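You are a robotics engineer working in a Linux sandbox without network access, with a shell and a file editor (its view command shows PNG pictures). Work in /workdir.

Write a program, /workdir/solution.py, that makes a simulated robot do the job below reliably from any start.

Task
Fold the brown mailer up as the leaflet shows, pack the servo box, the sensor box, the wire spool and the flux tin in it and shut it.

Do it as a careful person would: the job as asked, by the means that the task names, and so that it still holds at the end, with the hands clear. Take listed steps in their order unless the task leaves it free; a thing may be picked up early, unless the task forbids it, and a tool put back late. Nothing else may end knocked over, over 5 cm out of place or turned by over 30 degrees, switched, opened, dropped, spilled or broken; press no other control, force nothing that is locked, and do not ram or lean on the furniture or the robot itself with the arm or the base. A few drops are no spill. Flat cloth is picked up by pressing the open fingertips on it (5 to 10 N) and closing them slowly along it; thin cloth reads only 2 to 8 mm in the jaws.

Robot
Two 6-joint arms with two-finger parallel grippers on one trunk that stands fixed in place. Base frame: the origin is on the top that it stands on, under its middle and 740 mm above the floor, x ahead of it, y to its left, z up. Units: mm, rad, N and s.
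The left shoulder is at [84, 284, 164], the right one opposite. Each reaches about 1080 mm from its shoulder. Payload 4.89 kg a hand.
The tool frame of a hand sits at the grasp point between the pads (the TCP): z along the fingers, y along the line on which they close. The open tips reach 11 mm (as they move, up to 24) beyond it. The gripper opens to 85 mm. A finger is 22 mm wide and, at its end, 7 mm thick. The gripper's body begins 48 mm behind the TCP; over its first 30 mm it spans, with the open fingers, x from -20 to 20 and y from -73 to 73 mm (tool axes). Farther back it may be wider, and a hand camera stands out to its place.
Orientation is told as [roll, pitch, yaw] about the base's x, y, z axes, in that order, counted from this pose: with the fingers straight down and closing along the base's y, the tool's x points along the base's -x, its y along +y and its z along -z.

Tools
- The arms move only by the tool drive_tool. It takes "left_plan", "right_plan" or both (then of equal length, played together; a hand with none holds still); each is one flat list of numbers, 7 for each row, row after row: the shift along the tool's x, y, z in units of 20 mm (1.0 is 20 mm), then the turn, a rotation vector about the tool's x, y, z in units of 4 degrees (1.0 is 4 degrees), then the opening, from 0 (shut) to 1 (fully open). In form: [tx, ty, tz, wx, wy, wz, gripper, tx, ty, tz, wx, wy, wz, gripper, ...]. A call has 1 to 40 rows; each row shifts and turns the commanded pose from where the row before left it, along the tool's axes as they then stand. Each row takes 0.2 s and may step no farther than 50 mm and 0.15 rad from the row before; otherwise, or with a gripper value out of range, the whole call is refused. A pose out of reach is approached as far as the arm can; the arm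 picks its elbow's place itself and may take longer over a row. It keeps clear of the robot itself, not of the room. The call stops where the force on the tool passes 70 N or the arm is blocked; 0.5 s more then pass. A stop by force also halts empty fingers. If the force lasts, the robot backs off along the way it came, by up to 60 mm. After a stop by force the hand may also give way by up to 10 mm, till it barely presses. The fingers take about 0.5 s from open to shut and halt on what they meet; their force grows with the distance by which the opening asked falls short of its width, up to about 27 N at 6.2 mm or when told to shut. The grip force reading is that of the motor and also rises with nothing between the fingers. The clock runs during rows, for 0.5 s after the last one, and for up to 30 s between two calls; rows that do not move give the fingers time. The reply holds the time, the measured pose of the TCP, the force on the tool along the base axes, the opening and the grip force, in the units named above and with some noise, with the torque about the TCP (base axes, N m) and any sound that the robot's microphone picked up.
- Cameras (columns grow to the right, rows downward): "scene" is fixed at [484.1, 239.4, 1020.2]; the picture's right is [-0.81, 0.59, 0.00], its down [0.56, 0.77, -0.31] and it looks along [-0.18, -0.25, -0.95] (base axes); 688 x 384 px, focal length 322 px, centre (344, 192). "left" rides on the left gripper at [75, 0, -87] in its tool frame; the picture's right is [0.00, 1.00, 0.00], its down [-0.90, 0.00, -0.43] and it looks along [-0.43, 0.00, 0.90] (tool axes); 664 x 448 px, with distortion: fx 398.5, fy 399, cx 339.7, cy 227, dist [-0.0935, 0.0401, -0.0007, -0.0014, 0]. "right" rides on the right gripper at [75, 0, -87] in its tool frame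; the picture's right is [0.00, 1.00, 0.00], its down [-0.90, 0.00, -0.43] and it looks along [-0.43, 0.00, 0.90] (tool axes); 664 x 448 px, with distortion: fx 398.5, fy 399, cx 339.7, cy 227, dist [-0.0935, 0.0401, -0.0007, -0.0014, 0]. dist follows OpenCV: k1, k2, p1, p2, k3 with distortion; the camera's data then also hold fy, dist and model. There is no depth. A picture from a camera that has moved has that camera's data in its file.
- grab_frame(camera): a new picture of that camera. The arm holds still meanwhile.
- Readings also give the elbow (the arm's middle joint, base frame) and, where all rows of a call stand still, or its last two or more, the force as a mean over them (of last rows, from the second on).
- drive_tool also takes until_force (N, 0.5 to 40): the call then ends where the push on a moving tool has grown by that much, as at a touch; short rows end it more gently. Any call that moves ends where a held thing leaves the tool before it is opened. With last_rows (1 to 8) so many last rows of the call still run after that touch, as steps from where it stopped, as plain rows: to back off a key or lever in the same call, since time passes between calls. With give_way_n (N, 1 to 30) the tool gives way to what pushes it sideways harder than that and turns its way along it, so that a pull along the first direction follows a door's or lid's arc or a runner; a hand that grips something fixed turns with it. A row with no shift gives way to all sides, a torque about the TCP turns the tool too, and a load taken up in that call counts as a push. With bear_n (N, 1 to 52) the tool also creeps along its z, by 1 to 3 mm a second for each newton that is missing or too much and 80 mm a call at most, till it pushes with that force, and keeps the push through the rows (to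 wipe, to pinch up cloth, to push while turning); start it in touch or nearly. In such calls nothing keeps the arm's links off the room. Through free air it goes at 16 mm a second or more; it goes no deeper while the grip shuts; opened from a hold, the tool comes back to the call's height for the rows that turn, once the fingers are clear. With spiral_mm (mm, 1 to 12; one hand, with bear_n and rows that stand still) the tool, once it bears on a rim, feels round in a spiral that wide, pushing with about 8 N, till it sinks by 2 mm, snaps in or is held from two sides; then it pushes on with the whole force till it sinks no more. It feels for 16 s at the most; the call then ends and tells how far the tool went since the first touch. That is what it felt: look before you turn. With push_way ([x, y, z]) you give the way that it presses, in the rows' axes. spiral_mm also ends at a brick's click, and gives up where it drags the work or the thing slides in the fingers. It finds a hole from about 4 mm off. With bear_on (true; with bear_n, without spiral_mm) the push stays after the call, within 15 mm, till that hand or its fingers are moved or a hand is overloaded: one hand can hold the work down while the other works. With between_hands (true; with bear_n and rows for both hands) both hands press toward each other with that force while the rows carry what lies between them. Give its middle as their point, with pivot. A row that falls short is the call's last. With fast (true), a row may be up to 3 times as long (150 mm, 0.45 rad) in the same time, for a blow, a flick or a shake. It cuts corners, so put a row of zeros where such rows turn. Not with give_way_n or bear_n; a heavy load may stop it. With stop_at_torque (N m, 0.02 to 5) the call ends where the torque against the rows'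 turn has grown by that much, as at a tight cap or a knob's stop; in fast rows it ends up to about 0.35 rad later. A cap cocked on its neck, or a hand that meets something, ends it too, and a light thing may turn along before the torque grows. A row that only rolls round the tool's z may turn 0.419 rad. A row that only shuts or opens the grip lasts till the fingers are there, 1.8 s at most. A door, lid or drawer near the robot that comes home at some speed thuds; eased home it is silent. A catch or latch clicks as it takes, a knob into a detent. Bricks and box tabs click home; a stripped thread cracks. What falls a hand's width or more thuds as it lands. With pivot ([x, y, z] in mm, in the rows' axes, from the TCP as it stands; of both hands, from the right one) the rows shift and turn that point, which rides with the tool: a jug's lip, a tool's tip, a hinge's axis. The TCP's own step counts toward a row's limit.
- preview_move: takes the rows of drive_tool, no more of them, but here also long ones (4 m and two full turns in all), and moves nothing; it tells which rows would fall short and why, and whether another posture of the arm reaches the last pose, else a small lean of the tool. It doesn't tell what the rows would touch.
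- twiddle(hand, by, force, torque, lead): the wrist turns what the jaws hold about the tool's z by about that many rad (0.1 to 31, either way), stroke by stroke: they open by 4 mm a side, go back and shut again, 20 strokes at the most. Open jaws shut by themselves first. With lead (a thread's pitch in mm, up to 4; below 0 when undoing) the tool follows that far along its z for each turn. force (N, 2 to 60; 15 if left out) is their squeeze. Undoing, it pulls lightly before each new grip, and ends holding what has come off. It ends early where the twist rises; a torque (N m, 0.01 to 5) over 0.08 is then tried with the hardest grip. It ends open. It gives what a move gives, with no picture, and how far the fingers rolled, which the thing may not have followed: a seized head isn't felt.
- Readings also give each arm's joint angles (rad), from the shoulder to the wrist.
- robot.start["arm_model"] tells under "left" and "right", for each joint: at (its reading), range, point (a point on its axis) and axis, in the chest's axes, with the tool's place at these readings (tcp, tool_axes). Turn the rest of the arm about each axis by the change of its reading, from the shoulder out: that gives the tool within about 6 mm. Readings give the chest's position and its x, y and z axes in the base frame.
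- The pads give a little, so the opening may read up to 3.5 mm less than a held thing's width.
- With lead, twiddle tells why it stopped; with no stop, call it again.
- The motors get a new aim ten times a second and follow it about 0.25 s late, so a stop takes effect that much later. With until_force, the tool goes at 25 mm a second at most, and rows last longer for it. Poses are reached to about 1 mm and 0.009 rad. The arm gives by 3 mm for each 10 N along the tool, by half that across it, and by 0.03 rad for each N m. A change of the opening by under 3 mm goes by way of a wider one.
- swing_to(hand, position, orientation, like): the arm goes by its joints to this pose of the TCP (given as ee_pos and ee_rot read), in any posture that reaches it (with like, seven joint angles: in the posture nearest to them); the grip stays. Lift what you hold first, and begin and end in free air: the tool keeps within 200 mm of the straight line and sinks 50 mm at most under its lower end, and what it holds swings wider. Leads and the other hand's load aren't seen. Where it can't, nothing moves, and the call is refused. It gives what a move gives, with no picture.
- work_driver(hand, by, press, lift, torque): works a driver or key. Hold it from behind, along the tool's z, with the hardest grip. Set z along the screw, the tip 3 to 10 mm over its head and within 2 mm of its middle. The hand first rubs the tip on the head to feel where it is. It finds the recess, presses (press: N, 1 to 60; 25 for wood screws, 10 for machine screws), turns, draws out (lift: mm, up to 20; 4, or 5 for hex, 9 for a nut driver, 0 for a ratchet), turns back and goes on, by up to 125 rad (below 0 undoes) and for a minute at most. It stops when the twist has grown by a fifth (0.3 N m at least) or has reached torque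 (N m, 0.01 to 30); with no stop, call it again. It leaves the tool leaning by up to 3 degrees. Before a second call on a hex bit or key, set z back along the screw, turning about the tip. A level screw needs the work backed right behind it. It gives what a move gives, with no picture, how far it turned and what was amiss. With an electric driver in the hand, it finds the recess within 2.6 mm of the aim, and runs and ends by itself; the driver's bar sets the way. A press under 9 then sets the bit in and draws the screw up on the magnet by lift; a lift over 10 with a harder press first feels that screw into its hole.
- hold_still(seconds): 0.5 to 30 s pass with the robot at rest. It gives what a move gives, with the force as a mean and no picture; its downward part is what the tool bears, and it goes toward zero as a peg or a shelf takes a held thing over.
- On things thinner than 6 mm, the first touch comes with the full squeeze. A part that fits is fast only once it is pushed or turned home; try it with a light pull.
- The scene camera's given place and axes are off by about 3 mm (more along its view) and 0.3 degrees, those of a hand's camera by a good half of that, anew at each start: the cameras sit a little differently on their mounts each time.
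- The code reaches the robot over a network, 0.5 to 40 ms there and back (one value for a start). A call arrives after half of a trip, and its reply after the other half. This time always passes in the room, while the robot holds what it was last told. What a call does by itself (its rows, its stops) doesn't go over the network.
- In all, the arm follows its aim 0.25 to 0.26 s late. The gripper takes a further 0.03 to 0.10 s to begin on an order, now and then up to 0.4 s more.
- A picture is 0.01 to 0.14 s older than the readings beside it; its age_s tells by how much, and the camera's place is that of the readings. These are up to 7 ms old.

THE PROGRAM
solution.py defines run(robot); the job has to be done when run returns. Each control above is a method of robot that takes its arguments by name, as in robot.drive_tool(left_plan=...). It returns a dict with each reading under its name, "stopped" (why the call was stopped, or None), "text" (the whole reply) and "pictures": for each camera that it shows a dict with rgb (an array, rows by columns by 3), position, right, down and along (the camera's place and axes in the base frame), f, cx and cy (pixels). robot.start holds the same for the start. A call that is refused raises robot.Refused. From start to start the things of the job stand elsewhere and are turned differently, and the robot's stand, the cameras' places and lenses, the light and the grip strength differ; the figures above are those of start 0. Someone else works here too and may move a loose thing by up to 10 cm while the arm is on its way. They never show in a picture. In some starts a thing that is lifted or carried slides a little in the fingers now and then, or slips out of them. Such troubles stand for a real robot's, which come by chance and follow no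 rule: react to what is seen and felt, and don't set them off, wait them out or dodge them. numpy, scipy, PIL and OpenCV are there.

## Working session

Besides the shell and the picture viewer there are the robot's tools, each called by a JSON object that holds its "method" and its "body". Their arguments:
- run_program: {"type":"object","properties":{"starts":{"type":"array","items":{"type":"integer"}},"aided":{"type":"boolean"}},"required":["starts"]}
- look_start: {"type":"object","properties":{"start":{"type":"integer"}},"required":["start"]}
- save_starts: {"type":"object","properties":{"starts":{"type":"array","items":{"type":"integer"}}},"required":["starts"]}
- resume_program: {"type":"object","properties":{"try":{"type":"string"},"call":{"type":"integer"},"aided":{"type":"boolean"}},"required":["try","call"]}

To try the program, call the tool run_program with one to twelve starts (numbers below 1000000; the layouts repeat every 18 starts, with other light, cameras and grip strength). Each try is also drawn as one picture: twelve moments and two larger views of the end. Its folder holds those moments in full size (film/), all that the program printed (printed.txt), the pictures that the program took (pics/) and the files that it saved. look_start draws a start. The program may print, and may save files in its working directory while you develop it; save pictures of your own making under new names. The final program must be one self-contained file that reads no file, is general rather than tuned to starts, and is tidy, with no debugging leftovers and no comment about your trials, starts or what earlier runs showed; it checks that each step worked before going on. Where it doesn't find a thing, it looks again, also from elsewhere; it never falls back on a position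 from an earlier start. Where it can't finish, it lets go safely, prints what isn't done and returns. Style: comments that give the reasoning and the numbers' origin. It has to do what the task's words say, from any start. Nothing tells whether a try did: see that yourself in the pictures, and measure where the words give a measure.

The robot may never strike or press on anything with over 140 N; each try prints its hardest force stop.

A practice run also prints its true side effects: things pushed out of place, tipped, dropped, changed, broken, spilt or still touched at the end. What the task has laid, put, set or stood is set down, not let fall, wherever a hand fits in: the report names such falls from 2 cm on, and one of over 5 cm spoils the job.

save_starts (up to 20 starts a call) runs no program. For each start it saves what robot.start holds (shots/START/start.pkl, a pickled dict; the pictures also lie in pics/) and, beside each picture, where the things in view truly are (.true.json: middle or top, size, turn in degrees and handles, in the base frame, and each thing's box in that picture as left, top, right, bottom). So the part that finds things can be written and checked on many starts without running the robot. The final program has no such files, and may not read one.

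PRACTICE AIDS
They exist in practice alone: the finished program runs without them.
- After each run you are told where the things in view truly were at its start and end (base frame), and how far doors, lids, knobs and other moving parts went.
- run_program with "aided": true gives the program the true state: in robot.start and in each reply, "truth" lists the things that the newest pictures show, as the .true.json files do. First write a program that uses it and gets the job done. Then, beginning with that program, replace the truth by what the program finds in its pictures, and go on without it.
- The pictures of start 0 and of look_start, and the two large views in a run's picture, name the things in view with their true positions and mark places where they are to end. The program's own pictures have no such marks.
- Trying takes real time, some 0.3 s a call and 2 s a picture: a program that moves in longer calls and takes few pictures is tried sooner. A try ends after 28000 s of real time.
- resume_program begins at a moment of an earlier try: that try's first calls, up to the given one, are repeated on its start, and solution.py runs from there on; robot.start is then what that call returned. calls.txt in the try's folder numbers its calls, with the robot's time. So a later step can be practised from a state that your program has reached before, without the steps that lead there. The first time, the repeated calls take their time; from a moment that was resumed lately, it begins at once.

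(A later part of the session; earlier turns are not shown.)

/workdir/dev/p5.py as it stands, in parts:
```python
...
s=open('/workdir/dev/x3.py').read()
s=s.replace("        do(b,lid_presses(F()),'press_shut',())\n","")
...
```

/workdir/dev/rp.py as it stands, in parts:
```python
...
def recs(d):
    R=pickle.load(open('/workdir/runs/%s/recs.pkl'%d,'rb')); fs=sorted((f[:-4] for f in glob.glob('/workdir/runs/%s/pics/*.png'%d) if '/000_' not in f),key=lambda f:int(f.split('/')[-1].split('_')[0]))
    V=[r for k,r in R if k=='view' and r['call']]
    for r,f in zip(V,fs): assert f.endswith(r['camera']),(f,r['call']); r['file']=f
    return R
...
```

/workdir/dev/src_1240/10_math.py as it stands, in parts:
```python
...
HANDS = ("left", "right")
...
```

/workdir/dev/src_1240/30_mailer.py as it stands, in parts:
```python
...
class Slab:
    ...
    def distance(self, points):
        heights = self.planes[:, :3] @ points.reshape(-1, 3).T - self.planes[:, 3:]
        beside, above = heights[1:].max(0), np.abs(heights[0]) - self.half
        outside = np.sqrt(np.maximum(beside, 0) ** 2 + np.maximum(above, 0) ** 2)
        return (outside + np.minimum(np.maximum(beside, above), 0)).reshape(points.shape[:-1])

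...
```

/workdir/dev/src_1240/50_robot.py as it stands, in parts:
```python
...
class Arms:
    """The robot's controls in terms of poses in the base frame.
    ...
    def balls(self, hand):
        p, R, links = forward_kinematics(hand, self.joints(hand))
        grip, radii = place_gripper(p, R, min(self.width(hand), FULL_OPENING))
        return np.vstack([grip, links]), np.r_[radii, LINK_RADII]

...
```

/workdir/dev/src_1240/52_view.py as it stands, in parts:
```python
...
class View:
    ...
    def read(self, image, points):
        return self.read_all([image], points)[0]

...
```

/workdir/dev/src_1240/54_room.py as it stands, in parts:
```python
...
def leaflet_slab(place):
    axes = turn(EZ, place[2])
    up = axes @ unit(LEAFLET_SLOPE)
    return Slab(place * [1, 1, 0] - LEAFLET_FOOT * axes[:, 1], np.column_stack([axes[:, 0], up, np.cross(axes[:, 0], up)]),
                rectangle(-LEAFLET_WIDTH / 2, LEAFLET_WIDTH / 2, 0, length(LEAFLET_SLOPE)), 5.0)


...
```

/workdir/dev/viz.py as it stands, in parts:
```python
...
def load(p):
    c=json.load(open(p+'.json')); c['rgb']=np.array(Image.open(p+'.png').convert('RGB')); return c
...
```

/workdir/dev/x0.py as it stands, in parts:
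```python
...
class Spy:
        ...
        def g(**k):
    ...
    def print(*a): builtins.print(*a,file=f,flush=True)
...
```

View /workdir/runs/051_start64/film.png

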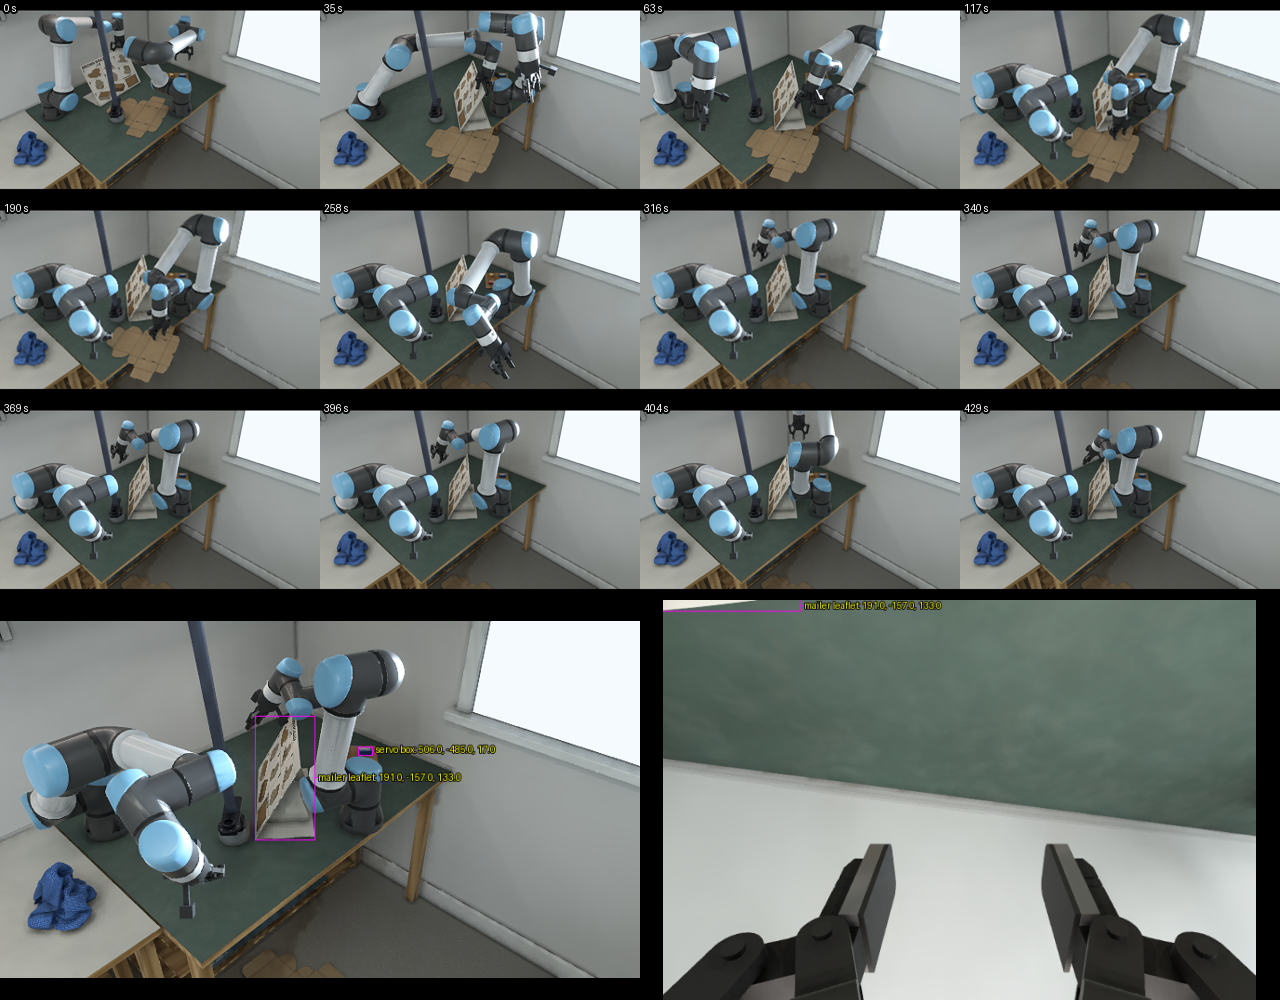

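```bash
cd /workdir; head -22 runs/051_start64/rows.txt | cut -c1-220; head -14 runs/051_start64/calls.txt | cut -c1-200; python3 - <<'EOF'
import pickle
exec(open('/workdir/dev/rp.py').read())
for k,r in recs('051_start64')[:16] if True else []:
    if k=='view': print(r['call'],r['camera'],[(t['name'],t['centre'],t['yaw']) for t in r['truth'] if t['name'] in('mailer leaflet','brown mailer')], r['pose'] and r['pose'][0].round())
EOF
cat dev/rp.py; ls runs/051_start64/pics | head -20
```

```text
[0 t0]     room True table [ 190. -120.] 44 leaflet [353.6  68.1] -46 [(array([341.,  66.]), -41.0)] board [ 450. -435.] 88 [(array([ 449., -437.]), 87.0)] blank [  15. -195.  -25.]
 #1 r t8 [438.7 -60.6 350.1] F [ 0.2 -0.2  0.2] w85.4  H [ 0.6 -0.7 -0.1] [5.9 1.6] 1   
 #3 r t14 [225.4 177.5 538.4] F [-0.2  0.4 -0. ] w85.4  H [-0.3  0.1 -0.5] [5.9 1.6] 1   
 #5 r t17 [  5.8 120.9 448.4] F [-0.4 -0.5  0.1] w85.4  H [-0.4  0.1  0.2] [5.9 1.6] 1   
[7 t17]     room True table [ 200. -110.] 47 leaflet [344.8  60.1] -41 [(array([341.,  66.]), -41.0)] board [ 450. -435.] 88 [(array([ 449., -437.]), 87.0)] blank [  15. -195.  -25.]
 #8 r t23 [-327.6 -450.8  493.4] F [-0.1  0.3  0. ] w85.4  H [-0.3  0.1  0.1] [5.9 1.6] 1   
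 #9 l t27 [ 97.7 106.8 242. ] F [2.5 0.4 2.9] w85.4  H [ 0.2  0.4 -0.1] [-103.4 -116.6] 11   
[11 t27]       judge [10] left match 0.93 stray 0.02 sig [1.3 1.  0.3] [] 0.7s
 #12 l t33 [ 61.4 -11.  250. ] F [-0.4  0.2  0.9] w85.4  H [0.2 1.6 0. ] [-156.6  -12.2] -9   
[14 t33]       judge [13] left match 0.07 stray 0.37 sig [14.8  9.7  5. ] [] 0.6s
 #15 l t35 [ 61.6 -10.9 250. ] F [-0.6  0.4  0.6] w85.4  H [-0.1 -0.2  0. ] [-156.6  -12.2] -9   
[17 t35]       judge [16] left match 0.07 stray 0.38 sig [14.8  9.7  5. ] [] 0.7s
 #18 l t45 [-246.8  376.6  105.1] F [-0.1 -0.2  0.2] w85.4 o-=0 H [-0.  -0.3  0.1] [-155.7  -12. ] -9   
 #19 l t48 [-485.3  271.6  431.8] F [-0.8  0.3  0.1] w85.4  H [ 0.3  0.6 -0.5] [-155.7  -12. ] -9   
 #20 r t51 [-112.7  -55.3  212.2] F [ 0.3  0.9 -0.4] w85.4  H [-0.4  0.2  0. ] [-155.7  -12. ] -9   
[22 t51]       judge [21] right match 0.70 stray 0.06 sig [2.4 2.2 0.8] [] 0.5s
 #23 r t57 [-55.5  29.9 257.7] F [-0.1  0.2  0.1] w85.4  H [ 0.7 -0.2 -0.6] [ 0.9 -1.6] 0   
[24 t57]       judge [24] right match 0.93 stray 0.00 sig [1.2 0.8 0.3] [] 0.0s
 #25 r t63 [ 85.  -20.2 240.4] F [ 0.1 -0.  -0.1] w85.4  H [-0.2  0.8 -0.3] [1.1 0.9] 0   
[27 t63]       judge [26] right match 0.80 stray 0.03 sig [1.9 1.2 0.4] [] 0.5s
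[27 t63]     mounts [0. 0. 0. 0. 0. 0.] [-0.4 -1.3  2.5  0.6 -0.6  0.2]
[27 t63]     calibrated err [-0.8 -0.7 -0.1]  
1 7.5 s drive_tool
2 7.6 s grab_frame
3 13.8 s drive_tool
4 13.8 s grab_frame
5 17.1 s drive_tool
6 17.1 s grab_frame
7 17.2 s grab_frame
8 23.2 s drive_tool
9 27.1 s drive_tool
10 27.1 s grab_frame
11 27.2 s grab_frame
12 33.2 s drive_tool
13 33.3 s grab_frame
14 33.3 s grab_frame
0 scene [('brown mailer', [21.0, -196.0, 2.0], -24.0), ('mailer leaflet', [341.0, 66.0, 133.0], -41.0)] None
0 right [('brown mailer', [21.0, -196.0, 2.0], -24.0), ('mailer leaflet', [341.0, 66.0, 133.0], -41.0)] [ 333. -452.  252.]
0 left [('brown mailer', [21.0, -196.0, 2.0], -24.0), ('mailer leaflet', [341.0, 66.0, 133.0], -41.0)] [475.  -4. 236.]
2 right [('brown mailer', [21.0, -196.0, 2.0], -24.0), ('mailer leaflet', [341.0, 66.0, 133.0], -41.0)] [ 387. -435.  350.]
4 right [('brown mailer', [21.0, -196.0, 2.0], -24.0), ('mailer leaflet', [341.0, 66.0, 133.0], -41.0)] [ 294. -129.  538.]
6 right [('brown mailer', [21.0, -196.0, 2.0], -24.0), ('mailer leaflet', [341.0, 66.0, 133.0], -41.0)] [ 71. -88. 448.]
7 scene [('brown mailer', [21.0, -196.0, 2.0], -24.0), ('mailer leaflet', [341.0, 66.0, 133.0], -41.0)] None
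10 left [('brown mailer', [-128.0, -257.0, 2.0], -14.0), ('mailer leaflet', [133.0, -32.0, 135.0], -85.0)] [ 149. -140.  242.]
11 scene [('brown mailer', [-128.0, -257.0, 2.0], -14.0), ('mailer leaflet', [133.0, -32.0, 135.0], -85.0)] None
13 left [('brown mailer', [-285.0, -233.0, 2.0], -23.0), ('mailer leaflet', [77.0, -217.0, 135.0], -172.0)] [ -73. -284.  250.]
14 scene [('brown mailer', [-285.0, -233.0, 2.0], -23.0), ('mailer leaflet', [77.0, -217.0, 135.0], -172.0)] None
16 left [('brown mailer', [-285.0, -233.0, 2.0], -23.0), ('mailer leaflet', [77.0, -217.0, 134.0], -172.0)] [ -73. -284.  250.]
17 scene [('brown mailer', [-285.0, -233.0, 2.0], -23.0), ('mailer leaflet', [77.0, -217.0, 134.0], -172.0)] None
import os; os.environ['OMP_NUM_THREADS']=os.environ['OPENBLAS_NUM_THREADS']='1'
import glob,pickle,json,sys,time
for _f in sorted(glob.glob('/workdir/src/*.py')): exec(compile(open(_f).read(),_f,'exec'))
np.set_printoptions(precision=1,suppress=True,linewidth=220)
SHORT={k:(k if isinstance(k,str) else ''.join(w[0] for w in k[0].split())+'+-'[k[1]<0]) for k in PANELS}
@functools.lru_cache(20)
def recs(d):
    R=pickle.load(open('/workdir/runs/%s/recs.pkl'%d,'rb')); fs=sorted((f[:-4] for f in glob.glob('/workdir/runs/%s/pics/*.png'%d) if '/000_' not in f),key=lambda f:int(f.split('/')[-1].split('_')[0]))
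    V=[r for k,r in R if k=='view' and r['call']]
    for r,f in zip(V,fs): assert f.endswith(r['camera']),(f,r['call']); r['file']=f
    return R
def pic(d,r):
    f=r.get('file','/workdir/runs/%s/pics/000_%s'%(d,r['camera']))
    p=json.load(open(f+'.json')); p['rgb']=cv2.imread(f+'.png')[...,::-1]; return p
def view(d,r,mask=True):
    p=pic(d,r); v=View(p,r['balls'].astype(float),r['radii'].astype(float),r['camera']).corrected(r['mount']); rgb=np.ascontiguousarray(p['rgb'])
    if 'dist' in p: rgb=cv2.undistort(rgb,np.array([[v.focal[0],0,v.centre[0]],[0,v.focal[1],v.centre[1]],[0,0,1]]),np.array(p['dist'],float))
    v.rgb=rgb; v.rec=r
    if mask and r['leaflet'] is not None: v=v.without(r['leaflet']).without(r['board'])
    return v
def overlay(v,states,cols=((0,255,0),(255,0,0),(0,0,255)),mode='rgb',text=''):
    im=v.rgb.copy() if mode=='rgb' else np.dstack([(255*v.brown).astype(np.uint8)]*3)
    im=(im*(0.55+0.45*v.free[...,None])).astype(np.uint8)
    for s,c in zip(states,cols):
        if s is None: continue
        for sl in mailer_of(s).slabs().values():
            cs=sl.corners()
            if ((cs-v.eye)@v.axes[2]).min()>1: cv2.polylines(im,[np.round(16*v.project(cs).clip(-3000,3000)).astype(np.int32)],True,c,1,cv2.LINE_AA,4)
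    cv2.putText(im,text,(5,18),0,0.6,(255,255,0),2)
    return cv2.resize(im,(664,448))
def sheet(ims,name,cols=3,scale=0.75):
    ims=[cv2.resize(i,None,fx=scale,fy=scale,interpolation=cv2.INTER_AREA) for i in ims]
    ims+= [ims[0]*0]*(-len(ims)%cols)
    cv2.imwrite(name,np.vstack([np.hstack(ims[i:i+cols]) for i in range(0,len(ims),cols)])[...,::-1])
def judges(d): return [r for k,r in recs(d) if k=='judge']
def judge_at(d,call): return [j for j in judges(d) if j['views'][-1]['call']<=call][-1]
000_left.json
000_left.png
000_right.json
000_right.png
000_scene.json
000_scene.png
003_right.json
003_right.png
006_right.json
006_right.png
008_right.json
008_right.png
009_scene.json
009_scene.png
013_left.json
013_left.png
014_scene.json
014_scene.png
017_left.json
017_left.png
```

```bash
cd /workdir; cat src/50_robot.py src/54_room.py; sed -n 1,92p src/72_look.py
```

```text
# ---------------------------------------------------------------------------- driving
class Arms:
    """The robot's controls in terms of poses in the base frame.

    drive_tool's rows step on from the pose last commanded, not from the measured one, so
    that pose is kept here; its distance from the measured one is what loads a contact."""

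    def __init__(self, robot):
        self.robot, self.reply, self.clicks = robot, robot.start, 0
        self.carrying = None  # the hand that has one of the things to pack
        self.trail = {hand: collections.deque(maxlen=30) for hand in HANDS}  # the postures passed in travel
        self.aim = {hand: self.pose(hand) for hand in HANDS}
        self.opening = {hand: min(self.width(hand), FULL_OPENING) for hand in HANDS}

    def pose(self, hand):
        R = Rotation.from_euler("xyz", self.reply[hand + "_ee_rot"]).as_matrix() @ TOOL_DOWN
        return np.array(self.reply[hand + "_ee_pos"], float), R

    def joints(self, hand):
        return np.delete(self.reply[hand + "_joint angles"], 2)  # the third of the seven is a dummy

    def width(self, hand):
        return self.reply[hand + "_gripper_width"]

    def force(self, hand):
        return np.array(self.reply.get(hand + "_mean force", self.reply[hand + "_force"]), float)

    def balls(self, hand):
        p, R, links = forward_kinematics(hand, self.joints(hand))
        grip, radii = place_gripper(p, R, min(self.width(hand), FULL_OPENING))
        return np.vstack([grip, links]), np.r_[radii, LINK_RADII]

    def drive(self, hand, poses, opening=None, step=45.0, rest=0, **options):
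        """Go through the poses in straight lines, in rows of at most step mm, then stand
        for so many rows. Returns whether a touch that was asked for ended the move."""
        if opening is not None:
            self.opening[hand] = float(np.clip(opening, 0, FULL_OPENING))
        aims = self._row_aims(self.aim[hand], poses, step)
        aims += [aims[-1] if aims else self.aim[hand]] * rest
        while aims:
            batch = aims[:40]
            self.reply = self.robot.drive_tool(**self._plan(hand, batch), **options)
            self.aim[hand], stopped = batch[-1], self.reply["stopped"]
            self.clicks += self.reply["text"].count("click")
            # A leaning tool gives by up to 0.5 mm for each newton.
            if not stopped and length(self.pose(hand)[0] - self.aim[hand][0]) < 15 + 0.5 * length(self.force(hand)):
                aims = aims[40:]
                continue
            other, other_aim = OTHER[hand], self.aim[OTHER[hand]]
            self.aim.update({h: self.pose(h) for h in (HANDS if stopped else [hand])})
            touched = stopped and "as much as was asked" in stopped
            harmless = stopped and "left the tool" in stopped and not self.carrying
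            # A stop makes both arms settle where they are, which takes the push off a holding hand.
            if (touched or harmless) and length(other_aim[0] - self.aim[other][0]) > 2:
                self.drive(other, [other_aim], step=3)
            if touched:
                return True
            if not harmless:
                raise Trouble(f"the {hand} arm was stopped: {stopped}") if stopped else Cramped(f"the {hand} arm fell short")
            # Card that springs off the fingers is taken for a dropped thing: go on from there.
            row = re.search(r"row (\d+)", stopped)
            aims = self._row_aims(self.aim[hand], aims[(int(row[1]) if row else len(batch)) - 1:], max(step, 8))
        return False

    def _plan(self, hand, aims):
        rows, grip = [], self.opening[hand] / FULL_OPENING
        for (p, R), (q, Q) in zip([self.aim[hand]] + aims, aims):
            rows += [*(R.T @ (q - p) / 20), *(Rotation.from_matrix(R.T @ Q).as_rotvec(degrees=True) / 4), grip]
        return {hand + "_plan": [float(x) for x in rows]}

    def vet(self, hand, poses):
        """Ask the robot beforehand, so that no move is broken off halfway."""
        if "fall short" in self.robot.preview_move(**self._plan(hand, poses))["text"]:
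            raise Cramped(f"the {hand} arm would fall short")

    @staticmethod
    def _row_aims(start, poses, step):
        aims = [start]
        for q, Q in poses:
            p, R = aims[-1]
            twist = Rotation.from_matrix(R.T @ Q).as_rotvec()
            # Rows may be 50 mm and 0.15 rad long; slow rows also turn slowly.
            count = int(np.ceil(max(length(q - p) / step, length(twist) / min(0.14, 0.03 + step / 100), 1e-6)))
            aims += [(p + t * (q - p), R @ Rotation.from_rotvec(t * twist).as_matrix()) for t in np.arange(1, count + 1) / count]
        return aims[1:]

    def guarded(self, hand, poses, newtons, **options):
        """Drive, but never push harder than this."""
        if self.drive(hand, poses, until_force=newtons, **options):
            raise Trouble(f"the {hand} hand met more than {newtons} N")

    def shift(self, hand, by, **options):
        p, R = self.aim[hand]
        return self.drive(hand, [(p + by, R)], **options)

    def follow(self, hand, path, opening=None, step=45.0, rest=0):
        """Drive along a path of postures."""
        poses = []
        self.trail[hand].extend(path)
        for a, b in zip(path, path[1:]):
            p, R, _ = forward_kinematics(hand, joint_line(a, b, 5))
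            turned = Rotation.from_matrix(np.swapaxes(R[:-1], 1, 2) @ R[1:]).magnitude()
            rows = np.r_[0, np.cumsum(np.maximum(length(np.diff(p, axis=0)) / (0.88 * step), turned / 0.12))]
            marks = np.searchsorted(rows, np.linspace(0, rows[-1], int(rows[-1]) + 2)[1:] - 1e-9)
            poses += [(p[i], R[i]) for i in marks]
        self.drive(hand, poses, opening, step, rest)

    def wait(self, seconds):
        while seconds >= 0.5:
            self.reply = self.robot.hold_still(seconds=min(seconds, 30.0))
            self.clicks += self.reply["text"].count("click")
            seconds -= 30.0

    def picture(self, camera):
        return self.robot.grab_frame(camera=camera)["pictures"][camera]


# ---------------------------------------------------------------------------- finding the room
# Sizes as measured in the pictures.
TABLE = np.array([850.0, 1200.0])
BOARD, BOARD_TOP = np.array([190.0, 240.0]), 8.0
LEAFLET_WIDTH, LEAFLET_FOOT, LEAFLET_SLOPE = 420.0, 96.0, np.array([0, 170.0, 265.0])
MAP_REACH = 1250.0


def top_view(views, evidence, cell, height=0.0):
    """The views' mean evidence on a level plane, as a square map round the base frame's origin (rows along x)."""
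    steps = np.arange(-MAP_REACH, MAP_REACH + cell / 2, cell)
    points = np.stack([*np.meshgrid(steps, steps, indexing="ij"), np.full((len(steps),) * 2, height)], -1)
    total = sum(view.read(evidence(view) * view.free, points) for view in views)
    return total / np.maximum(sum(view.read(view.free, points) for view in views), 1)


def best_place(evidence, cell, outlines, yaws, border=0.0):
    """The (x, y, yaw) at which some outlines gather most evidence on a map while a border round
    them gathers least, and the mean evidence that they gather there."""
    half = int((max(length(np.asarray(o)).max() for o in outlines) + border) / cell) + 2
    rows, columns = [np.flatnonzero((evidence > 0.3).any(axis)) for axis in (1, 0)]
    if not len(rows):
        return np.zeros(3), 0.0
    corner = np.maximum([rows[0] - half, columns[0] - half], 0)
    evidence, best = evidence[corner[0]:rows[-1] + half, corner[1]:columns[-1] + half].astype(np.float32), (-np.inf,)
    for yaw in yaws:
        shape = np.zeros((2 * half + 1,) * 2, np.float32)
        for outline in outlines:
            corners = (np.asarray(outline) @ turn(EZ, yaw)[:2, :2].T / cell + half)[:, ::-1]
            cv2.fillConvexPoly(shape, np.round(16 * corners).astype(np.int32), 1, shift=4)
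        around = cv2.dilate(shape, np.ones((2 * int(border / cell) + 1,) * 2)) - shape
        scores = cv2.filter2D(evidence, -1, shape - 0.7 * around, borderType=cv2.BORDER_CONSTANT) / shape.sum()
        best = max(best, (scores.max(), yaw, np.unravel_index(scores.argmax(), scores.shape)))
    return np.array([*((corner + best[2]) * cell - MAP_REACH), best[1]]), best[0]


def climb(score, start, steps, rounds=4):
    """A local maximum of a function of arrays of places, by grids that get finer."""
    offsets = np.array(sorted(itertools.product((-1, 0, 1), repeat=len(start)), key=np.count_nonzero))
    place, steps = np.array(start, float), np.array(steps, float)
    for _ in range(40):
        scores = score(place + offsets * steps)
        place = place + offsets[scores.argmax()] * steps
        if scores.argmax() == 0:
            steps, rounds = steps / 2, rounds - 1
            if not rounds:
                break
    return place, scores.max()


def centred(size):
    return rectangle(-size[0] / 2, size[0] / 2, -size[1] / 2, size[1] / 2)


def find_table(views):
    # What is neither green nor brown may still lie on the table, so it counts for less.
    evidence = top_view(views, lambda v: v.green + 0.4 * v.brown - 0.5 * (1 - v.green - v.brown), 10.0)
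    yaw = best_place(evidence, 10.0, [centred(TABLE)], range(0, 180, 4))[0][2]
    place = best_place(evidence, 10.0, [centred(TABLE)], yaw + np.arange(-3, 3.1, 0.5))[0]
    return Slab(place * [1, 1, 0], turn(EZ, place[2]), centred(TABLE), 0.0)


def leaflet_slab(place):
    axes = turn(EZ, place[2])
    up = axes @ unit(LEAFLET_SLOPE)
    return Slab(place * [1, 1, 0] - LEAFLET_FOOT * axes[:, 1], np.column_stack([axes[:, 0], up, np.cross(axes[:, 0], up)]),
                rectangle(-LEAFLET_WIDTH / 2, LEAFLET_WIDTH / 2, 0, length(LEAFLET_SLOPE)), 5.0)


def leaflet_points(across, up):
    """Points of the leaflet's face in its own frame, from shares of its width and its height."""
    return np.outer(np.ravel(across) - 0.5, EX) * LEAFLET_WIDTH + np.outer(up, LEAFLET_SLOPE) - LEAFLET_FOOT * EY


def find_leaflet(views, table):
    """The leaflet leans back on its stand. It has to hide the table wherever that looks white, and nowhere where it looks green."""
    maps = []
    for view in views:
        rays = view.rays(4)
        on_table = view.enlarged(table.distance(view.eye + rays * (view.eye[2] / np.maximum(-rays[..., 2:], 1e-3))) < 1)
        green = view.green * view.free > 0.5
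        table_light = np.median(view.light[green]) if green.sum() > 2000 else np.median(view.light) - 0.6
        white = (1 - view.green - view.brown) * ramp(view.light - table_light, 0.2, 0.45)
        maps.append(cv2.GaussianBlur(((white * on_table - 1.5 * view.green) * view.free).astype(np.float32), (0, 0), 3))

    def score(places, count):
        points, axes = placed(places, leaflet_points(*np.meshgrid(*[(np.arange(n) + 0.5) / n for n in (count + count // 3, count)])))
        normals, total = axes @ unit(np.cross(EX, LEAFLET_SLOPE)), 0
        for view, image in zip(views, maps):
            # Each point stands for as much of the table as its piece of the leaflet hides.
            rays = points - view.eye
            area = np.abs(_dot(rays, normals[:, None])) / length(rays) * np.minimum(view.eye[2] / np.maximum(-rays[..., 2], 1), 2) ** 2
            total = total + (view.read(image, points) * area).mean(1)
        return total

    spots = [table.at(x, y)[:2] for x in np.arange(-330, 331, 44) for y in np.arange(-400, 401, 50)]
    facing = np.degrees(np.arctan2(*table.axes[1::-1, 0])) + 90
    places = np.array([(*spot, facing + side + off) for spot in spots for side in (0, 180) for off in range(-45, 46, 15)])
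    starts = places[np.argsort(-score(places, 6))[:4]]
    place, cover = max((climb(lambda p: score(p, 18), start, (20, 20, 6)) for start in starts), key=lambda found: found[1])
    return climb(lambda p: leaflet_edges(views, p), place, (6, 6, 2))[0], cover


def leaflet_edges(views, places):
    """How sharply the table's green ends at the leaflet's edges, for an array of places."""
    total, along = 0, np.linspace(0.03, 0.97, 20)
    for by in (0.006, 0.012, 0.024):
        ends = [np.repeat([inset, 1 - inset], len(along)) for inset in (by, -by)]
        rims = [placed(places, leaflet_points(np.r_[along, along, end], np.r_[end, along, along]))[0] for end in ends]
        for view in views:
            (inside, inside_free), (outside, outside_free) = [view.read_all([view.green, view.free], rim) for rim in rims]
            total = total + ((outside - inside) * inside_free * outside_free).sum(1)
    return total


def brown_map(views, table, height):
    def evidence(view):
        return view.brown - view.green - 0.3 * (1 - view.green - view.brown)
    steps = np.arange(-MAP_REACH, MAP_REACH + 2.5, 5.0)
    near = table.distance(np.stack([*np.meshgrid(steps, steps, indexing="ij"), np.zeros((len(steps),) * 2)], -1)) < 150
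    return top_view(views, evidence, 5.0, height) * near


def find_blank(views, table):
    outlines = [panel[3] for panel in PANELS.values()]
    return best_place(brown_map(views, table, CARD), 5.0, outlines, range(0, 360, 5), 15.0)


def find_board(views, table, mailer):
    for slab in mailer.slabs().values():
        views = [view.without(slab.corners()) for view in views]
    return best_place(brown_map(views, table, BOARD_TOP), 5.0, [centred(BOARD)], range(0, 180, 4), 15.0)


# The table stands in a corner. The building's parts as blocks, measured in the pictures from the table's middle:
# the ranges toward the wall behind the leaflet, toward the wall at the packing board's end, and upward.
BUILDING = {"back wall": ((425, 1400), (-3000, 3000), (-100, 2000)),
            "side wall": ((-3000, 3000), (600, 1600), (-100, 2000)),
            "shelf": ((193, 425), (-3000, 600), (728, 2000)),
            "window": ((-3000, -355), (550, 600), (215, 2000)),
            "next table's load": ((-425, 425), (-3000, -700), (-100, 110))}


def walls_by(table, leaflet, board):
    signs = np.sign(_dot(table.axes.T[:2], np.array([heading(leaflet[2] + 90), board * [1, 1, 0] - table.origin])))
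    return [Slab(table.origin + np.mean(z) * EZ, table.axes, rectangle(*x, *y) * signs, np.ptp(z) / 2) for x, y, z in BUILDING.values()]

# ---------------------------------------------------------------------------- looking
CAMERA_PLACE, CAMERA_AXES = np.array([75.0, 0, -87]), unit([[0, 1, 0], [-0.9, 0, -0.43], [-0.43, 0, 0.9]])
CAMERA_FIELD = np.array([0.78, 0.53])  # tangents of half a picture's width and height
GAZE = unit([-0.23, 0, 0.97])  # the middle of what the fingers leave free of the picture, in tool axes
VIEW_TOOLS = np.array([tool_axes(side, lean, side + aside) for side in range(0, 360, 30)
                       for lean, aside in ((0, 0), (18, 0), (35, 0), (-15, 0), (25, 90), (25, -90))])
LOAD_CORNERS = np.array(list(itertools.product((-26, 26), (-31, 31), (0, 32))))  # round a thing in the fingers, in tool axes
SEEN, HINTED = 0.42, 0.2  # scores of a thing that is plainly seen, and of a trace that is worth a closer look


class Lookout(Bench):
    """Keeps track of the room, the mailer and the things to pack."""

    def __init__(self, robot):
        super().__init__(robot)
        self.mounts = {camera: np.zeros(6) for camera in CAMERA_SLOTS}
        self.things, self.board = things_to_pack(), None
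        self.doubted = False  # whether a glance has led to a second look since the last step

    def view(self, camera, picture=None):
        balls, radii = zip(*[self.arms.balls(hand) for hand in HANDS])
        return View(picture or self.arms.picture(camera), np.vstack(balls), np.concatenate(radii), camera).corrected(self.mounts[camera])

    def of_mailer(self, view):
        """The board and the leaflet's drawings are as brown as the mailer, and the things hide parts of it."""
        hulls = [self.leaflet.corners(), self.board.corners(BOARD_TOP / 2)]
        for thing in self.things:
            if thing.packed:
                thing.place = self.spot_for(thing)
            if thing.place is not None:
                slab = thing.slab().grown(5)
                hulls.append(np.vstack([slab.corners(slab.half), slab.corners(-slab.half)]))
        if self.arms.carrying:
            p, R = self.arms.pose(self.arms.carrying)
            hulls.append(p + LOAD_CORNERS @ R.T)
        return functools.reduce(View.without, hulls, view)

    def telling(self, eye, shown):
        """Narrows a viewpoint's shown() to the points that of_mailer leaves in its picture."""
        return lambda points: shown(points) & ~(self.leaflet.met_by(eye, points) | self.board.met_by(eye, points))

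    def spot_for(self, thing):
        return self.mailer.place + self.mailer.axes @ [*thing.spot, 0]

    def view_from_best(self, target, distances, doubt, hands=HANDS):
        """Take a free hand to a viewpoint, and a picture from there. doubt(hand, eye, axes, shown) is what
        a viewpoint would leave open, where shown(points) tells which of some points it sees."""
        arms, R = self.arms, np.tile(VIEW_TOOLS, (len(distances), 1, 1))
        eyes = target - np.repeat(distances, len(VIEW_TOOLS))[:, None] * (R @ GAZE)
        p, options, rated = eyes - R @ CAMERA_PLACE, [], []
        for hand in hands:
            if not self.holding or self.holding[0] != hand:
                q, reach = inverse_kinematics(hand, p, R)
                some = np.flatnonzero(reach > 0)
                costs = (length((q[some] - arms.joints(hand)) * JOINT_SWEEP) / 600
                         - comfort(self.slack_function(hand, arms.opening[hand])(q[some]) - 5))
                options += [(cost, hand, i, q[i]) for cost, i in zip(costs, some) if np.isfinite(cost)]
        for cost, hand, i, q in sorted(options, key=lambda option: option[0])[:90]:
            if len(rated) > 9 and cost > min(rated)[0]:
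                break
            own, other = self.room.arm_slack(hand, q, arms.opening[hand])[1:], arms.balls(OTHER[hand])
            balls, radii = np.vstack([own[0], other[0], MAST_BALLS[:, :3]]), np.r_[own[1], other[1], MAST_BALLS[:, 3]]
            axes = CAMERA_AXES @ R[i].T

            def shown(points):
                rays = unit(points - eyes[i])
                framed = (np.abs(rays @ axes[:2].T) < (rays @ axes[2])[:, None] * CAMERA_FIELD).all(1)
                return framed & ~hidden(eyes[i], rays, balls, radii + 5)
            rated.append((cost + doubt(hand, eyes[i], axes, shown), hand, i))
        for detours, count in ((False, 10), (True, 3)):
            for _, hand, i in sorted(rated)[:count]:
                path = self.path_to(hand, p[i], R[i], arms.opening[hand], detours=detours)
                if path:
                    arms.follow(hand, path, rest=2)
                    return self.view(hand)
        raise Trouble("no hand gets to where it could look")

    def view_points(self, points, distances, facing=EZ):
        return self.view_from_best(points.mean(0), distances, lambda hand, eye, axes, shown: 12 * (1 - shown(points).mean())
                                   + 4 * (1 - unit(eye - points.mean(0)) @ facing))

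    def view_mailer(self, state, information, wanted, contest=None, distances=(300, 380), hands=HANDS):
        """A view from where the standard deviations of a state would come closest to the wanted ones, and a contest be settled."""
        rims = Rims(state)
        weights = 0.3 + np.minimum(length(rims.motions[3:]).T @ (1 / wanted[3:SHAPE]), 1)

        def doubt(hand, eye, axes, shown):
            shown = self.telling(eye, shown)
            visible = shown(rims.points)
            return (((sigmas(information + rims.promise(hand, eye, axes, visible)) / wanted) ** 2).sum() + 3 * (1 - visible.mean())
                    + (4 * contest.doubts(eye, shown).sum() if contest else 0))
```

```bash
cd /workdir; python3 - <<'EOF'
exec(open('/workdir/dev/rp.py').read())
for k in (0,1,2,3,5,6,7,8,9,10,11,12,14,15,16,17,31):
    st=pickle.load(open(f'shots/{k}/start.pkl','rb')); T={}
    for c in ('scene','left','right'): T.update({t['name']:t for t in json.load(open(f'shots/{k}/pics/000_{c}.true.json'))['things']})
    t=T.get('mailer leaflet')
    if not t: print(k,'no leaflet'); continue
    if k==10: print(t)
    sl=leaflet_slab(np.r_[t['centre'][:2],t['yaw']])
    class R: start=st
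    a=Arms(R); out=[]
    for h in HANDS:
        b,r=a.balls(h); g=sl.distance(b)-r; i=g.argmin(); out.append((h,round(g[i]),i,len(r),((b[i]-sl.origin)@sl.axes).round(),r[i]))
    print(k,*out)
EOF
```

```text
0 no leaflet
1 ('left', 36, np.int64(1), 62, array([131., 283.,  45.]), np.float64(4.5)) ('right', 310, np.int64(37), 62, array([194., -57., 393.]), np.float64(82.0))
2 no leaflet
3 no leaflet
5 no leaflet
6 no leaflet
7 no leaflet
8 ('left', 28, np.int64(1), 62, array([102., 328.,  35.]), np.float64(4.5)) ('right', 304, np.int64(37), 62, array([137., -54., 387.]), np.float64(82.0))
9 no leaflet
{'name': 'mailer leaflet', 'centre': [341.0, 66.0, 133.0], 'size': [420.0, 193.0, 265.0], 'yaw': -41.0, 'tilt': 0, 'foot_top_z': [0.0, 265.0]}
10 ('left', 35, np.int64(1), 62, array([ 67., 258.,  45.]), np.float64(4.5)) ('right', 317, np.int64(37), 62, array([223., -61., 399.]), np.float64(82.0))
11 ('left', 162, np.int64(0), 62, array([254., 264., 166.]), np.float64(4.5)) ('right', 303, np.int64(15), 62, array([497., 295., 137.]), np.float64(13.0))
12 no leaflet
14 ('left', 86, np.int64(1), 62, array([ 48., 334.,  93.]), np.float64(4.5)) ('right', 260, np.int64(37), 62, array([298., -20., 335.]), np.float64(82.0))
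15 ('left', 92, np.int64(1), 62, array([ 65., 287., 102.]), np.float64(4.5)) ('right', 276, np.int64(37), 62, array([ 35., -37., 361.]), np.float64(82.0))
16 ('left', 93, np.int64(1), 62, array([ 84., 242., 102.]), np.float64(4.5)) ('right', 314, np.int64(37), 62, array([395., -33., 356.]), np.float64(82.0))
17 no leaflet
31 ('left', 53, np.int64(1), 62, array([ -8., 267.,  63.]), np.float64(4.5)) ('right', 259, np.int64(37), 62, array([264., -25., 342.]), np.float64(82.0))
```

```bash
cd /workdir; python3 -c "
import cv2,numpy as np
a=[cv2.resize(cv2.imread('runs/051_start64/pics/000_%s.png'%c),(664,420)) for c in ('scene','left')]
import glob
f=sorted(glob.glob('runs/051_start64/film/*'))[0]; b=cv2.imread(f); print(f,b.shape)
cv2.imwrite('/tmp/a.png',np.vstack([np.hstack(a),cv2.resize(b,(1328,int(1328*b.shape[0]/b.shape[1])))]))"
```

```text
runs/051_start64/film/00_0s.png (400, 640, 3)
```

View /tmp/a.png

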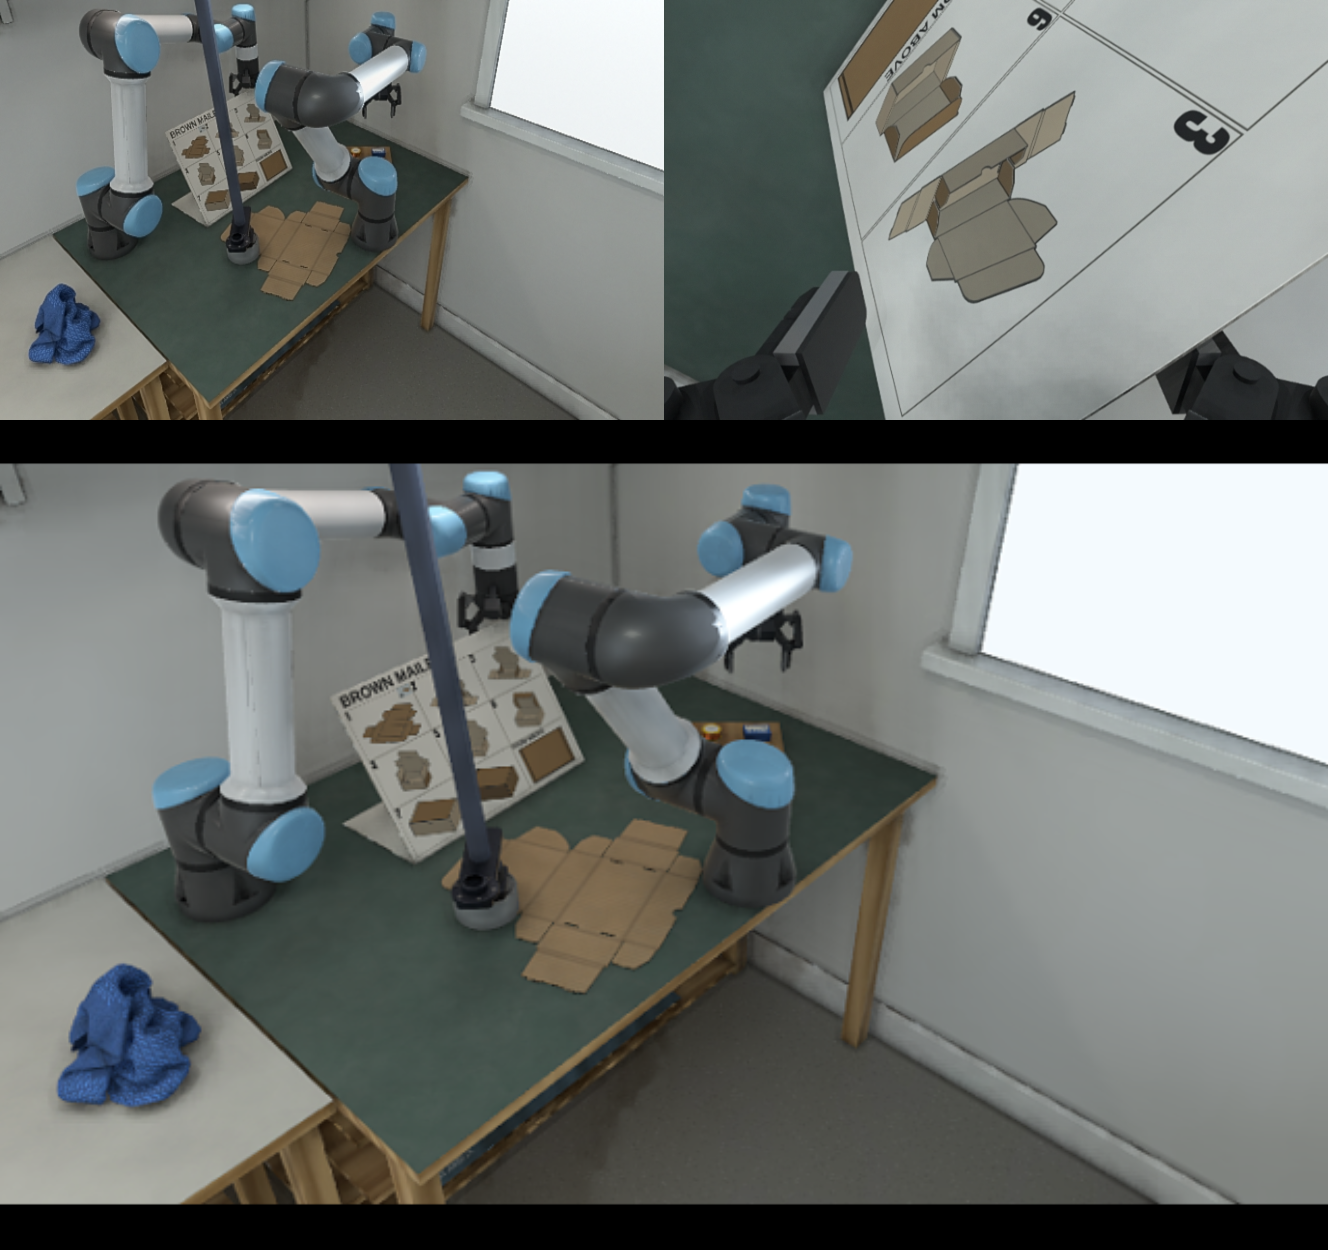

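```bash
cd /workdir; cat > dev/moved.py <<'EOF'
import pickle,sys,numpy as np
for d in sys.argv[1:]:
    last={}
    for k,r in pickle.load(open('/workdir/runs/%s/recs.pkl'%d.split('/')[-1],'rb')):
        if k!='view': continue
        for t in r['truth']:
            n=t['name']
            if n.startswith('brown mailer') or 'centre' not in t: continue
            v=np.r_[t['centre'],t['yaw']]
            if n in last and np.abs(v-last[n][1])[:3].max()>1.5 and n in('mailer leaflet','packing board'): print(d,n,'calls',last[n][0],'-',r['call'],last[n][1],v)
            last[n]=r['call'],v
EOF
python3 dev/moved.py 051_start73 051_start69 051_start83
```

```text
051_start73 mailer leaflet calls 111 - 370 [367.  54. 133. -42.] [373.  56. 133. -42.]
051_start69 mailer leaflet calls 22 - 279 [352.  60. 133. -32.] [354.  69. 133. -34.]
```

```bash
cd /workdir; grep -v "judge\|things\|glance" runs/051_start69/log.txt | cut -c1-200 | sed -n 4,62p
```

```text
[22 t57]     calibrated err [1.  0.4 0.3]  
[22 t57]   slide left drag [  33.1 -206.9  -15.7] [ -64.9 -192.9  -15.7] 8
[38 t94]     look err [0.5 1.2 0.5]  
[38 t94]   slide left drag [ -29.1 -225.1  -19.5] [ -57.1 -197.1  -19.5] 3
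[50 t113]     look err [-0.2  1.4  0.3]  
[50 t113]   slide left drag [ -46.7 -208.6  -20.7] [ -74.7 -180.6  -20.7] 3
[62 t129]     look err [0.4 1.2 0.5]  
[64 t132] (the mailer does not look as it did)
[68 t139]     look err [0.4 1.6 0.5]  
[79 t153]   prepared right [ -59.9 -105.9   69.3] [ 20.8   0.  -97.8] hold (array([-15.9,   6.4,  25.4]), array([-55.7, -32.1, -76.6])) cpu 10 real 83 mem 244
[79 t153] start the front wall
[98 t198]     look err [ 1.  -0.1  0.1] front=24(+1) 
[114 t227]   prepared right [ -38.2 -123.6   32.2] [ 34.2  24.3 -90.8] hold (array([33.4, 39.1, 25.4]), array([-32.1, -55.7, -76.6])) cpu 11 real 128 mem 244
[114 t227] fold the front wall
[121 t251]     look err [ 1.1  0.3 -0.1] front=87(+1) fe+=-12(+1) fe-=-12(+0) 
[121 t251] (the hands find no way to start the tuck flap)
[126 t259]     look err [ 1.1  0.8 -0.1]  
[126 t259]   slide right clamp [ -56.7 -199.8  -23.1] [-140.7  192.2  156.9] 21
[127 t262] (the left arm cannot make way)
[132 t282]     look err [ 1.2  0.6 -0.1]  
[132 t282]   slide left clamp [ -56.7 -199.9  -23.1] [-112.7  108.1  156.9] 18
[156 t331]   prepared right [  4.9 266.4  69.9] [-20.8   0.  -97.8] hold (array([ 30. , 170.6,  25.8]), array([  0. ,  46.9, -88.3])) cpu 17 real 191 mem 244
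[156 t331] start the tuck flap
[167 t353]     look err [-1.6 -1.   0.3] tuck=27(+0) 
[167 t353]   slide left clamp [-112.1  107.3  157.3] [-112.1 -172.7  427.3] 15
[185 t389] (the mailer does not look as it did)
[187 t395]     look err [0.9 0.4 0.3]  
[198 t413]   prepared right [-35.  284.5  30. ] [ -0.  -20.8 -97.8] hold (array([-27. ,  18.6,  25.8]), array([  0. ,  46.9, -88.3])) cpu 20 real 241 mem 244
[198 t413] raise the back wall
[206 t442]     look err [ 1.3 -0.6  0.4] back=43(+1) tuck=28(+0) 
[221 t458]   prepared right [-35.  209.6 171.1] [ -0.  -42.3 -90.6] hold (array([  0. , -16. ,  29.4]), array([ -0. ,  37.5, -92.7])) cpu 21 real 271 mem 244
[221 t458] fold the back wall
[229 t502]     look err [0.9 0.  0.5] back=78(+0) lid=-19(+1) tuck=22(+0) be+=-1(+2) be-=-1(+1) 
[229 t502]   slide left clamp [-112.7 -171.1   67.5] [ 307.3 -143.1  322.5] 17
[243 t534]   prepared right [142.8  73.3  35.4] [-64.3   0.  -76.6] hold (array([-28. , -56.4,  51.8]), array([   0.,    0., -100.])) cpu 25 real 328 mem 244
[243 t534] fold the right back ear
[250 t559]     look err [ 0.7  1.1 -0.4] back=75(+1) be+=88(+0) 
[253 t566]   prepared right [141.4 -78.4  35.4] [-64.3   0.  -76.6] hold (array([-28. , -56.4,  51.8]), array([   0.,    0., -100.])) cpu 25 real 352 mem 244
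[253 t566] fold the right front ear
[260 t592]     look err [ 0.3  0.6 -0.4] front=89(+0) fe+=89(+2) 
[260 t592]   slide left clamp [ 308.6 -141.6  -37.4] [ 560.6 -253.6    7.6] 10
[274 t624] (the left arm fell short)
[279 t632]     look err [ 0.6 -0.2 -0.4]  
[289 t649]   prepared left [-139.4   72.5   36.9] [ 64.3  -0.  -76.6] hold (array([-28. , -56.4,  51.8]), array([   0.,    0., -100.])) cpu 29 real 402 mem 244
[289 t649] fold the left back ear
[296 t678]     look err [ 0.3  1.  -0.1] back=70(+1) be-=88(-0) 
[306 t700] (the left arm fell short)
[311 t708]     look err [ 0.9 -0.6 -0.3]  
[311 t708]   slide left clamp [ 562.  -253.5    7.7] [ 590.  -225.5    7.7] 2
[333 t743]   prepared left [-137.   -77.9   36.5] [ 46.9  -0.  -88.3] hold (array([ 34.2, -56.4,  51. ]), array([-25.9,   0. , -96.6])) cpu 31 real 459 mem 244
[333 t743] fold the left front ear
[340 t768]     look err [-1.1  1.2  0.2] front=90(-0) fe-=89(+3) 
[340 t768]   slide right clamp [ 587.8 -226.     8.2] [ 307.8 -198.   338.2] 11
[356 t795]   prepared right [221.8   0.   43.3] [-50.    0.  -86.6] hold (array([-28. , -56.4,  51.8]), array([   0.,    0., -100.])) cpu 33 real 498 mem 244
[356 t795] raise the right side
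[366 t820]     look err [ 0.4  0.8 -0.1] o+=47(+2) 
[366 t820]   slide left clamp [ 307.7 -199.5  -22.1] [ 223.7 -115.5  -22.1] 4
[389 t856]     look err [0.7 0.5 0.2] back=88(-0) lid=-20(+1) 
[392 t863]   prepared right [206.5  -3.8  85.2] [-34.2  16.3 -92.5] hold (array([-90. ,  29.8,  47.6]), array([  0. ,  30.1, -95.4])) cpu 35 real 543 mem 244
```

```bash
cd /workdir; sed -n 135,263p src/72_look.py
```

```text
        for hand in HANDS:
            with contextlib.suppress(Trouble):
                self.clear_away(OTHER[hand], (self.mailer.origin + np.outer([100, 250, 400], EZ), np.full(3, 170.0)))
            for _ in range(3):
                with contextlib.suppress(Trouble):
                    view = self.view_mailer(state, fit.information, wanted, None, (240, 360), [hand])
                    alone = self.judge([view], [state], {}, spreads(15, 0.01))
                    if alone.match < 0.7:
                        continue
                    # Pictures from before someone moved the blank are of no use any more.
                    views = views * bool(length((alone.state - state)[:3] * [1, 1, 3]) < 14) + [view]
                    state[:3] = alone.state[:3] if len(views) == 1 else state[:3]
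                    fit = refined(views, state, state, spread, (8, 6, 4, 2.5, 2, 2))
                    state[:3], self.mailer = fit.state[:3], self.mailer.moved(*fit.state[:3])
        if not views:
            raise Trouble("the blank cannot be made out")
        self.mounts.update({hand: fit.state[CAMERA_SLOTS[hand]] for hand in HANDS})

    def judge(self, views, guesses, limits, spread):
        fit = fitted(views, guesses, limits, spread)
        if borne_out(views, fit, 0.8):
            return fit
        return refitted(views, views + [self.of_mailer(self.view("scene"))], fit, guesses, limits, spread)

    def adopt(self, state):
        mailer = mailer_of(state)
        self.mailer = mailer.folded({name: 90.0 for name in held_fast(mailer.folds)})

    def look(self, outcomes=({},), limits=None, place=4.0, keenness=2.0):
        """See what became of the mailer. Outcomes are likely changes of its folds, the likeliest first; limits are the
        ranges of the creases that may have changed, first the one that matters most and should be seen to so many degrees."""
        limits, guesses = limits or {}, [state_of(self.mailer.folded(changes)) for changes in outcomes]
        spread, views = spreads(place, 2.0, special={name: 12 for name in limits}), []
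        wanted = spreads(0.9, np.inf, np.inf, {name: 5 if i else keenness for i, name in enumerate(limits)})
        wanted[CAMERA_SLOTS["scene"]] = np.inf
        fit, before = Fit(guesses[0], np.diag(spread ** -2.0), spread, 0.0), self.mailer
        try:
            for _ in range(3):
                self.adopt(fit.state)
                expected, *rivals = [np.r_[fit.state[:3], state[3:]] for state in guesses + [fit.state]]
                views.append(self.view_mailer(fit.state, fit.information, wanted, Contest(expected, rivals)))
                fit = self.judge(views, guesses, limits, spread)
                if fit.match > 0.75 and (fit.sigma < 2.6 * wanted).all() and (len(views) > 1 or oddity(fit.state, expected) < 0.5):
                    break
        finally:
            self.mailer = before
        if not pinned_down(fit):
            raise Lost("the mailer cannot be made out")
        self.adopt(fit.state)

    def seek_mailer(self):
        """Look all over the table for a mailer that is not where it should be."""
        views, table = [self.view("scene")], self.room.table
        for y in (-350, 0, 350):
            with contextlib.suppress(Trouble):
                views.append(self.view_points(table.at(0, y) + np.vstack([ring(300, 0, 8), ring(120, 0, 8)]), (500, 600)))
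        places = np.array([(*table.at(x, y)[:2], yaw) for x in range(-375, 376, 25) for y in range(-550, 551, 25)
                           for yaw in range(0, 360, 20)])
        self.adopt(relocated([self.of_mailer(view) for view in views], state_of(self.mailer), places, 10))

    def glance(self, hand):
        """Check and sharpen what is known of the mailer, from where a hand is about to go in. Such a picture may
        show little of it, so one that does not fit is followed up by a proper look, but only once."""
        view = self.view(hand)
        views = [self.of_mailer(view)]
        fit = fitted(views, [state_of(self.mailer)], {}, spreads(2.2, 2.0))
        if borne_out(views, fit, 0.62):
            self.adopt(fit.state)
        elif not self.doubted:
            self.doubted = True
            raise Surprise("the mailer does not look as it did")
        return view

    def might_be(self, alternatives):
        """Which of some other foldings of the shut box the pictures cannot rule out."""
        box = self.mailer.folded({"lid": 90.0, "tuck": 90.0})
        contest, possible = Contest(state_of(box), [state_of(box.folded(changes)) for changes in alternatives]), np.ones(len(alternatives), bool)

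        def doubt(hand, eye, axes, shown):
            return 25 * contest.doubts(eye, self.telling(eye, shown))[possible].mean()

        for _ in range(3):
            view = self.view_from_best(box.origin + 75 * EZ, (300, 380), doubt)
            possible &= ~contest.refuted(self.of_mailer(view))
            if not possible.any():
                break
        return possible

    def support(self, point):
        """The height of what a thing at this point would stand on; None off the table."""
        if (np.abs(self.mailer.from_base(point)[:2]) < [SIDE_X, WALL_Y]).all():
            return CARD
        if self.board.distance(point * [1, 1, 0] + EZ) < 3:
            return BOARD_TOP
        return 0.0 if self.room.on_table(point) > 0 else None

    def note_things(self, view, things=None, enough=SEEN):
        """Take over the places of those things that a view shows, and return them. Off the board they are obstacles of their own."""
        view, found = view.without(self.leaflet.corners()), []
        for thing in things or self.things:
            score, place, foot = thing.sought(view, self.support)
            if score > enough:
                if thing.place is not None:  # a box looks the same when turned by half, a round thing always
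                    place[2] = thing.place[2] + (0 if thing.round else wrap(place[2] - thing.place[2], 180))
                thing.place, thing.foot = place, foot
                found.append(thing)
        self.room.things[2:] = [thing.slab() for thing in self.things if thing.place is not None and not thing.foot]
        return found

    def search(self, thing):
        """Look for a thing: where it was, wherever the scene camera has a trace of it, and then all over the table."""
        def targets():
            if thing.place is not None:
                yield thing.slab().origin, 110
            yield self.board.origin, 150
            yield self.mailer.origin, 120
            if self.note_things(self.view("scene"), [thing], HINTED):
                yield thing.slab().origin, 60
            spots = [self.room.table.at(x, y) for x in (-280, 0, 280) for y in (-450, -150, 150, 450)]
            yield from [(spot, 170) for spot in sorted(spots, key=lambda spot: length(spot - self.board.origin))]

        for middle, radius in targets():
            with contextlib.suppress(Trouble):
                points = middle + np.vstack([ring(radius, 0, 8), ring(radius / 3, 0, 8)])
                view = self.view_points(points, (330, 420))
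                if thing in self.note_things(view, [other for other in self.things if other is thing or not other.packed]):
                    return
        raise Trouble(f"the {thing.name} was not found")
```

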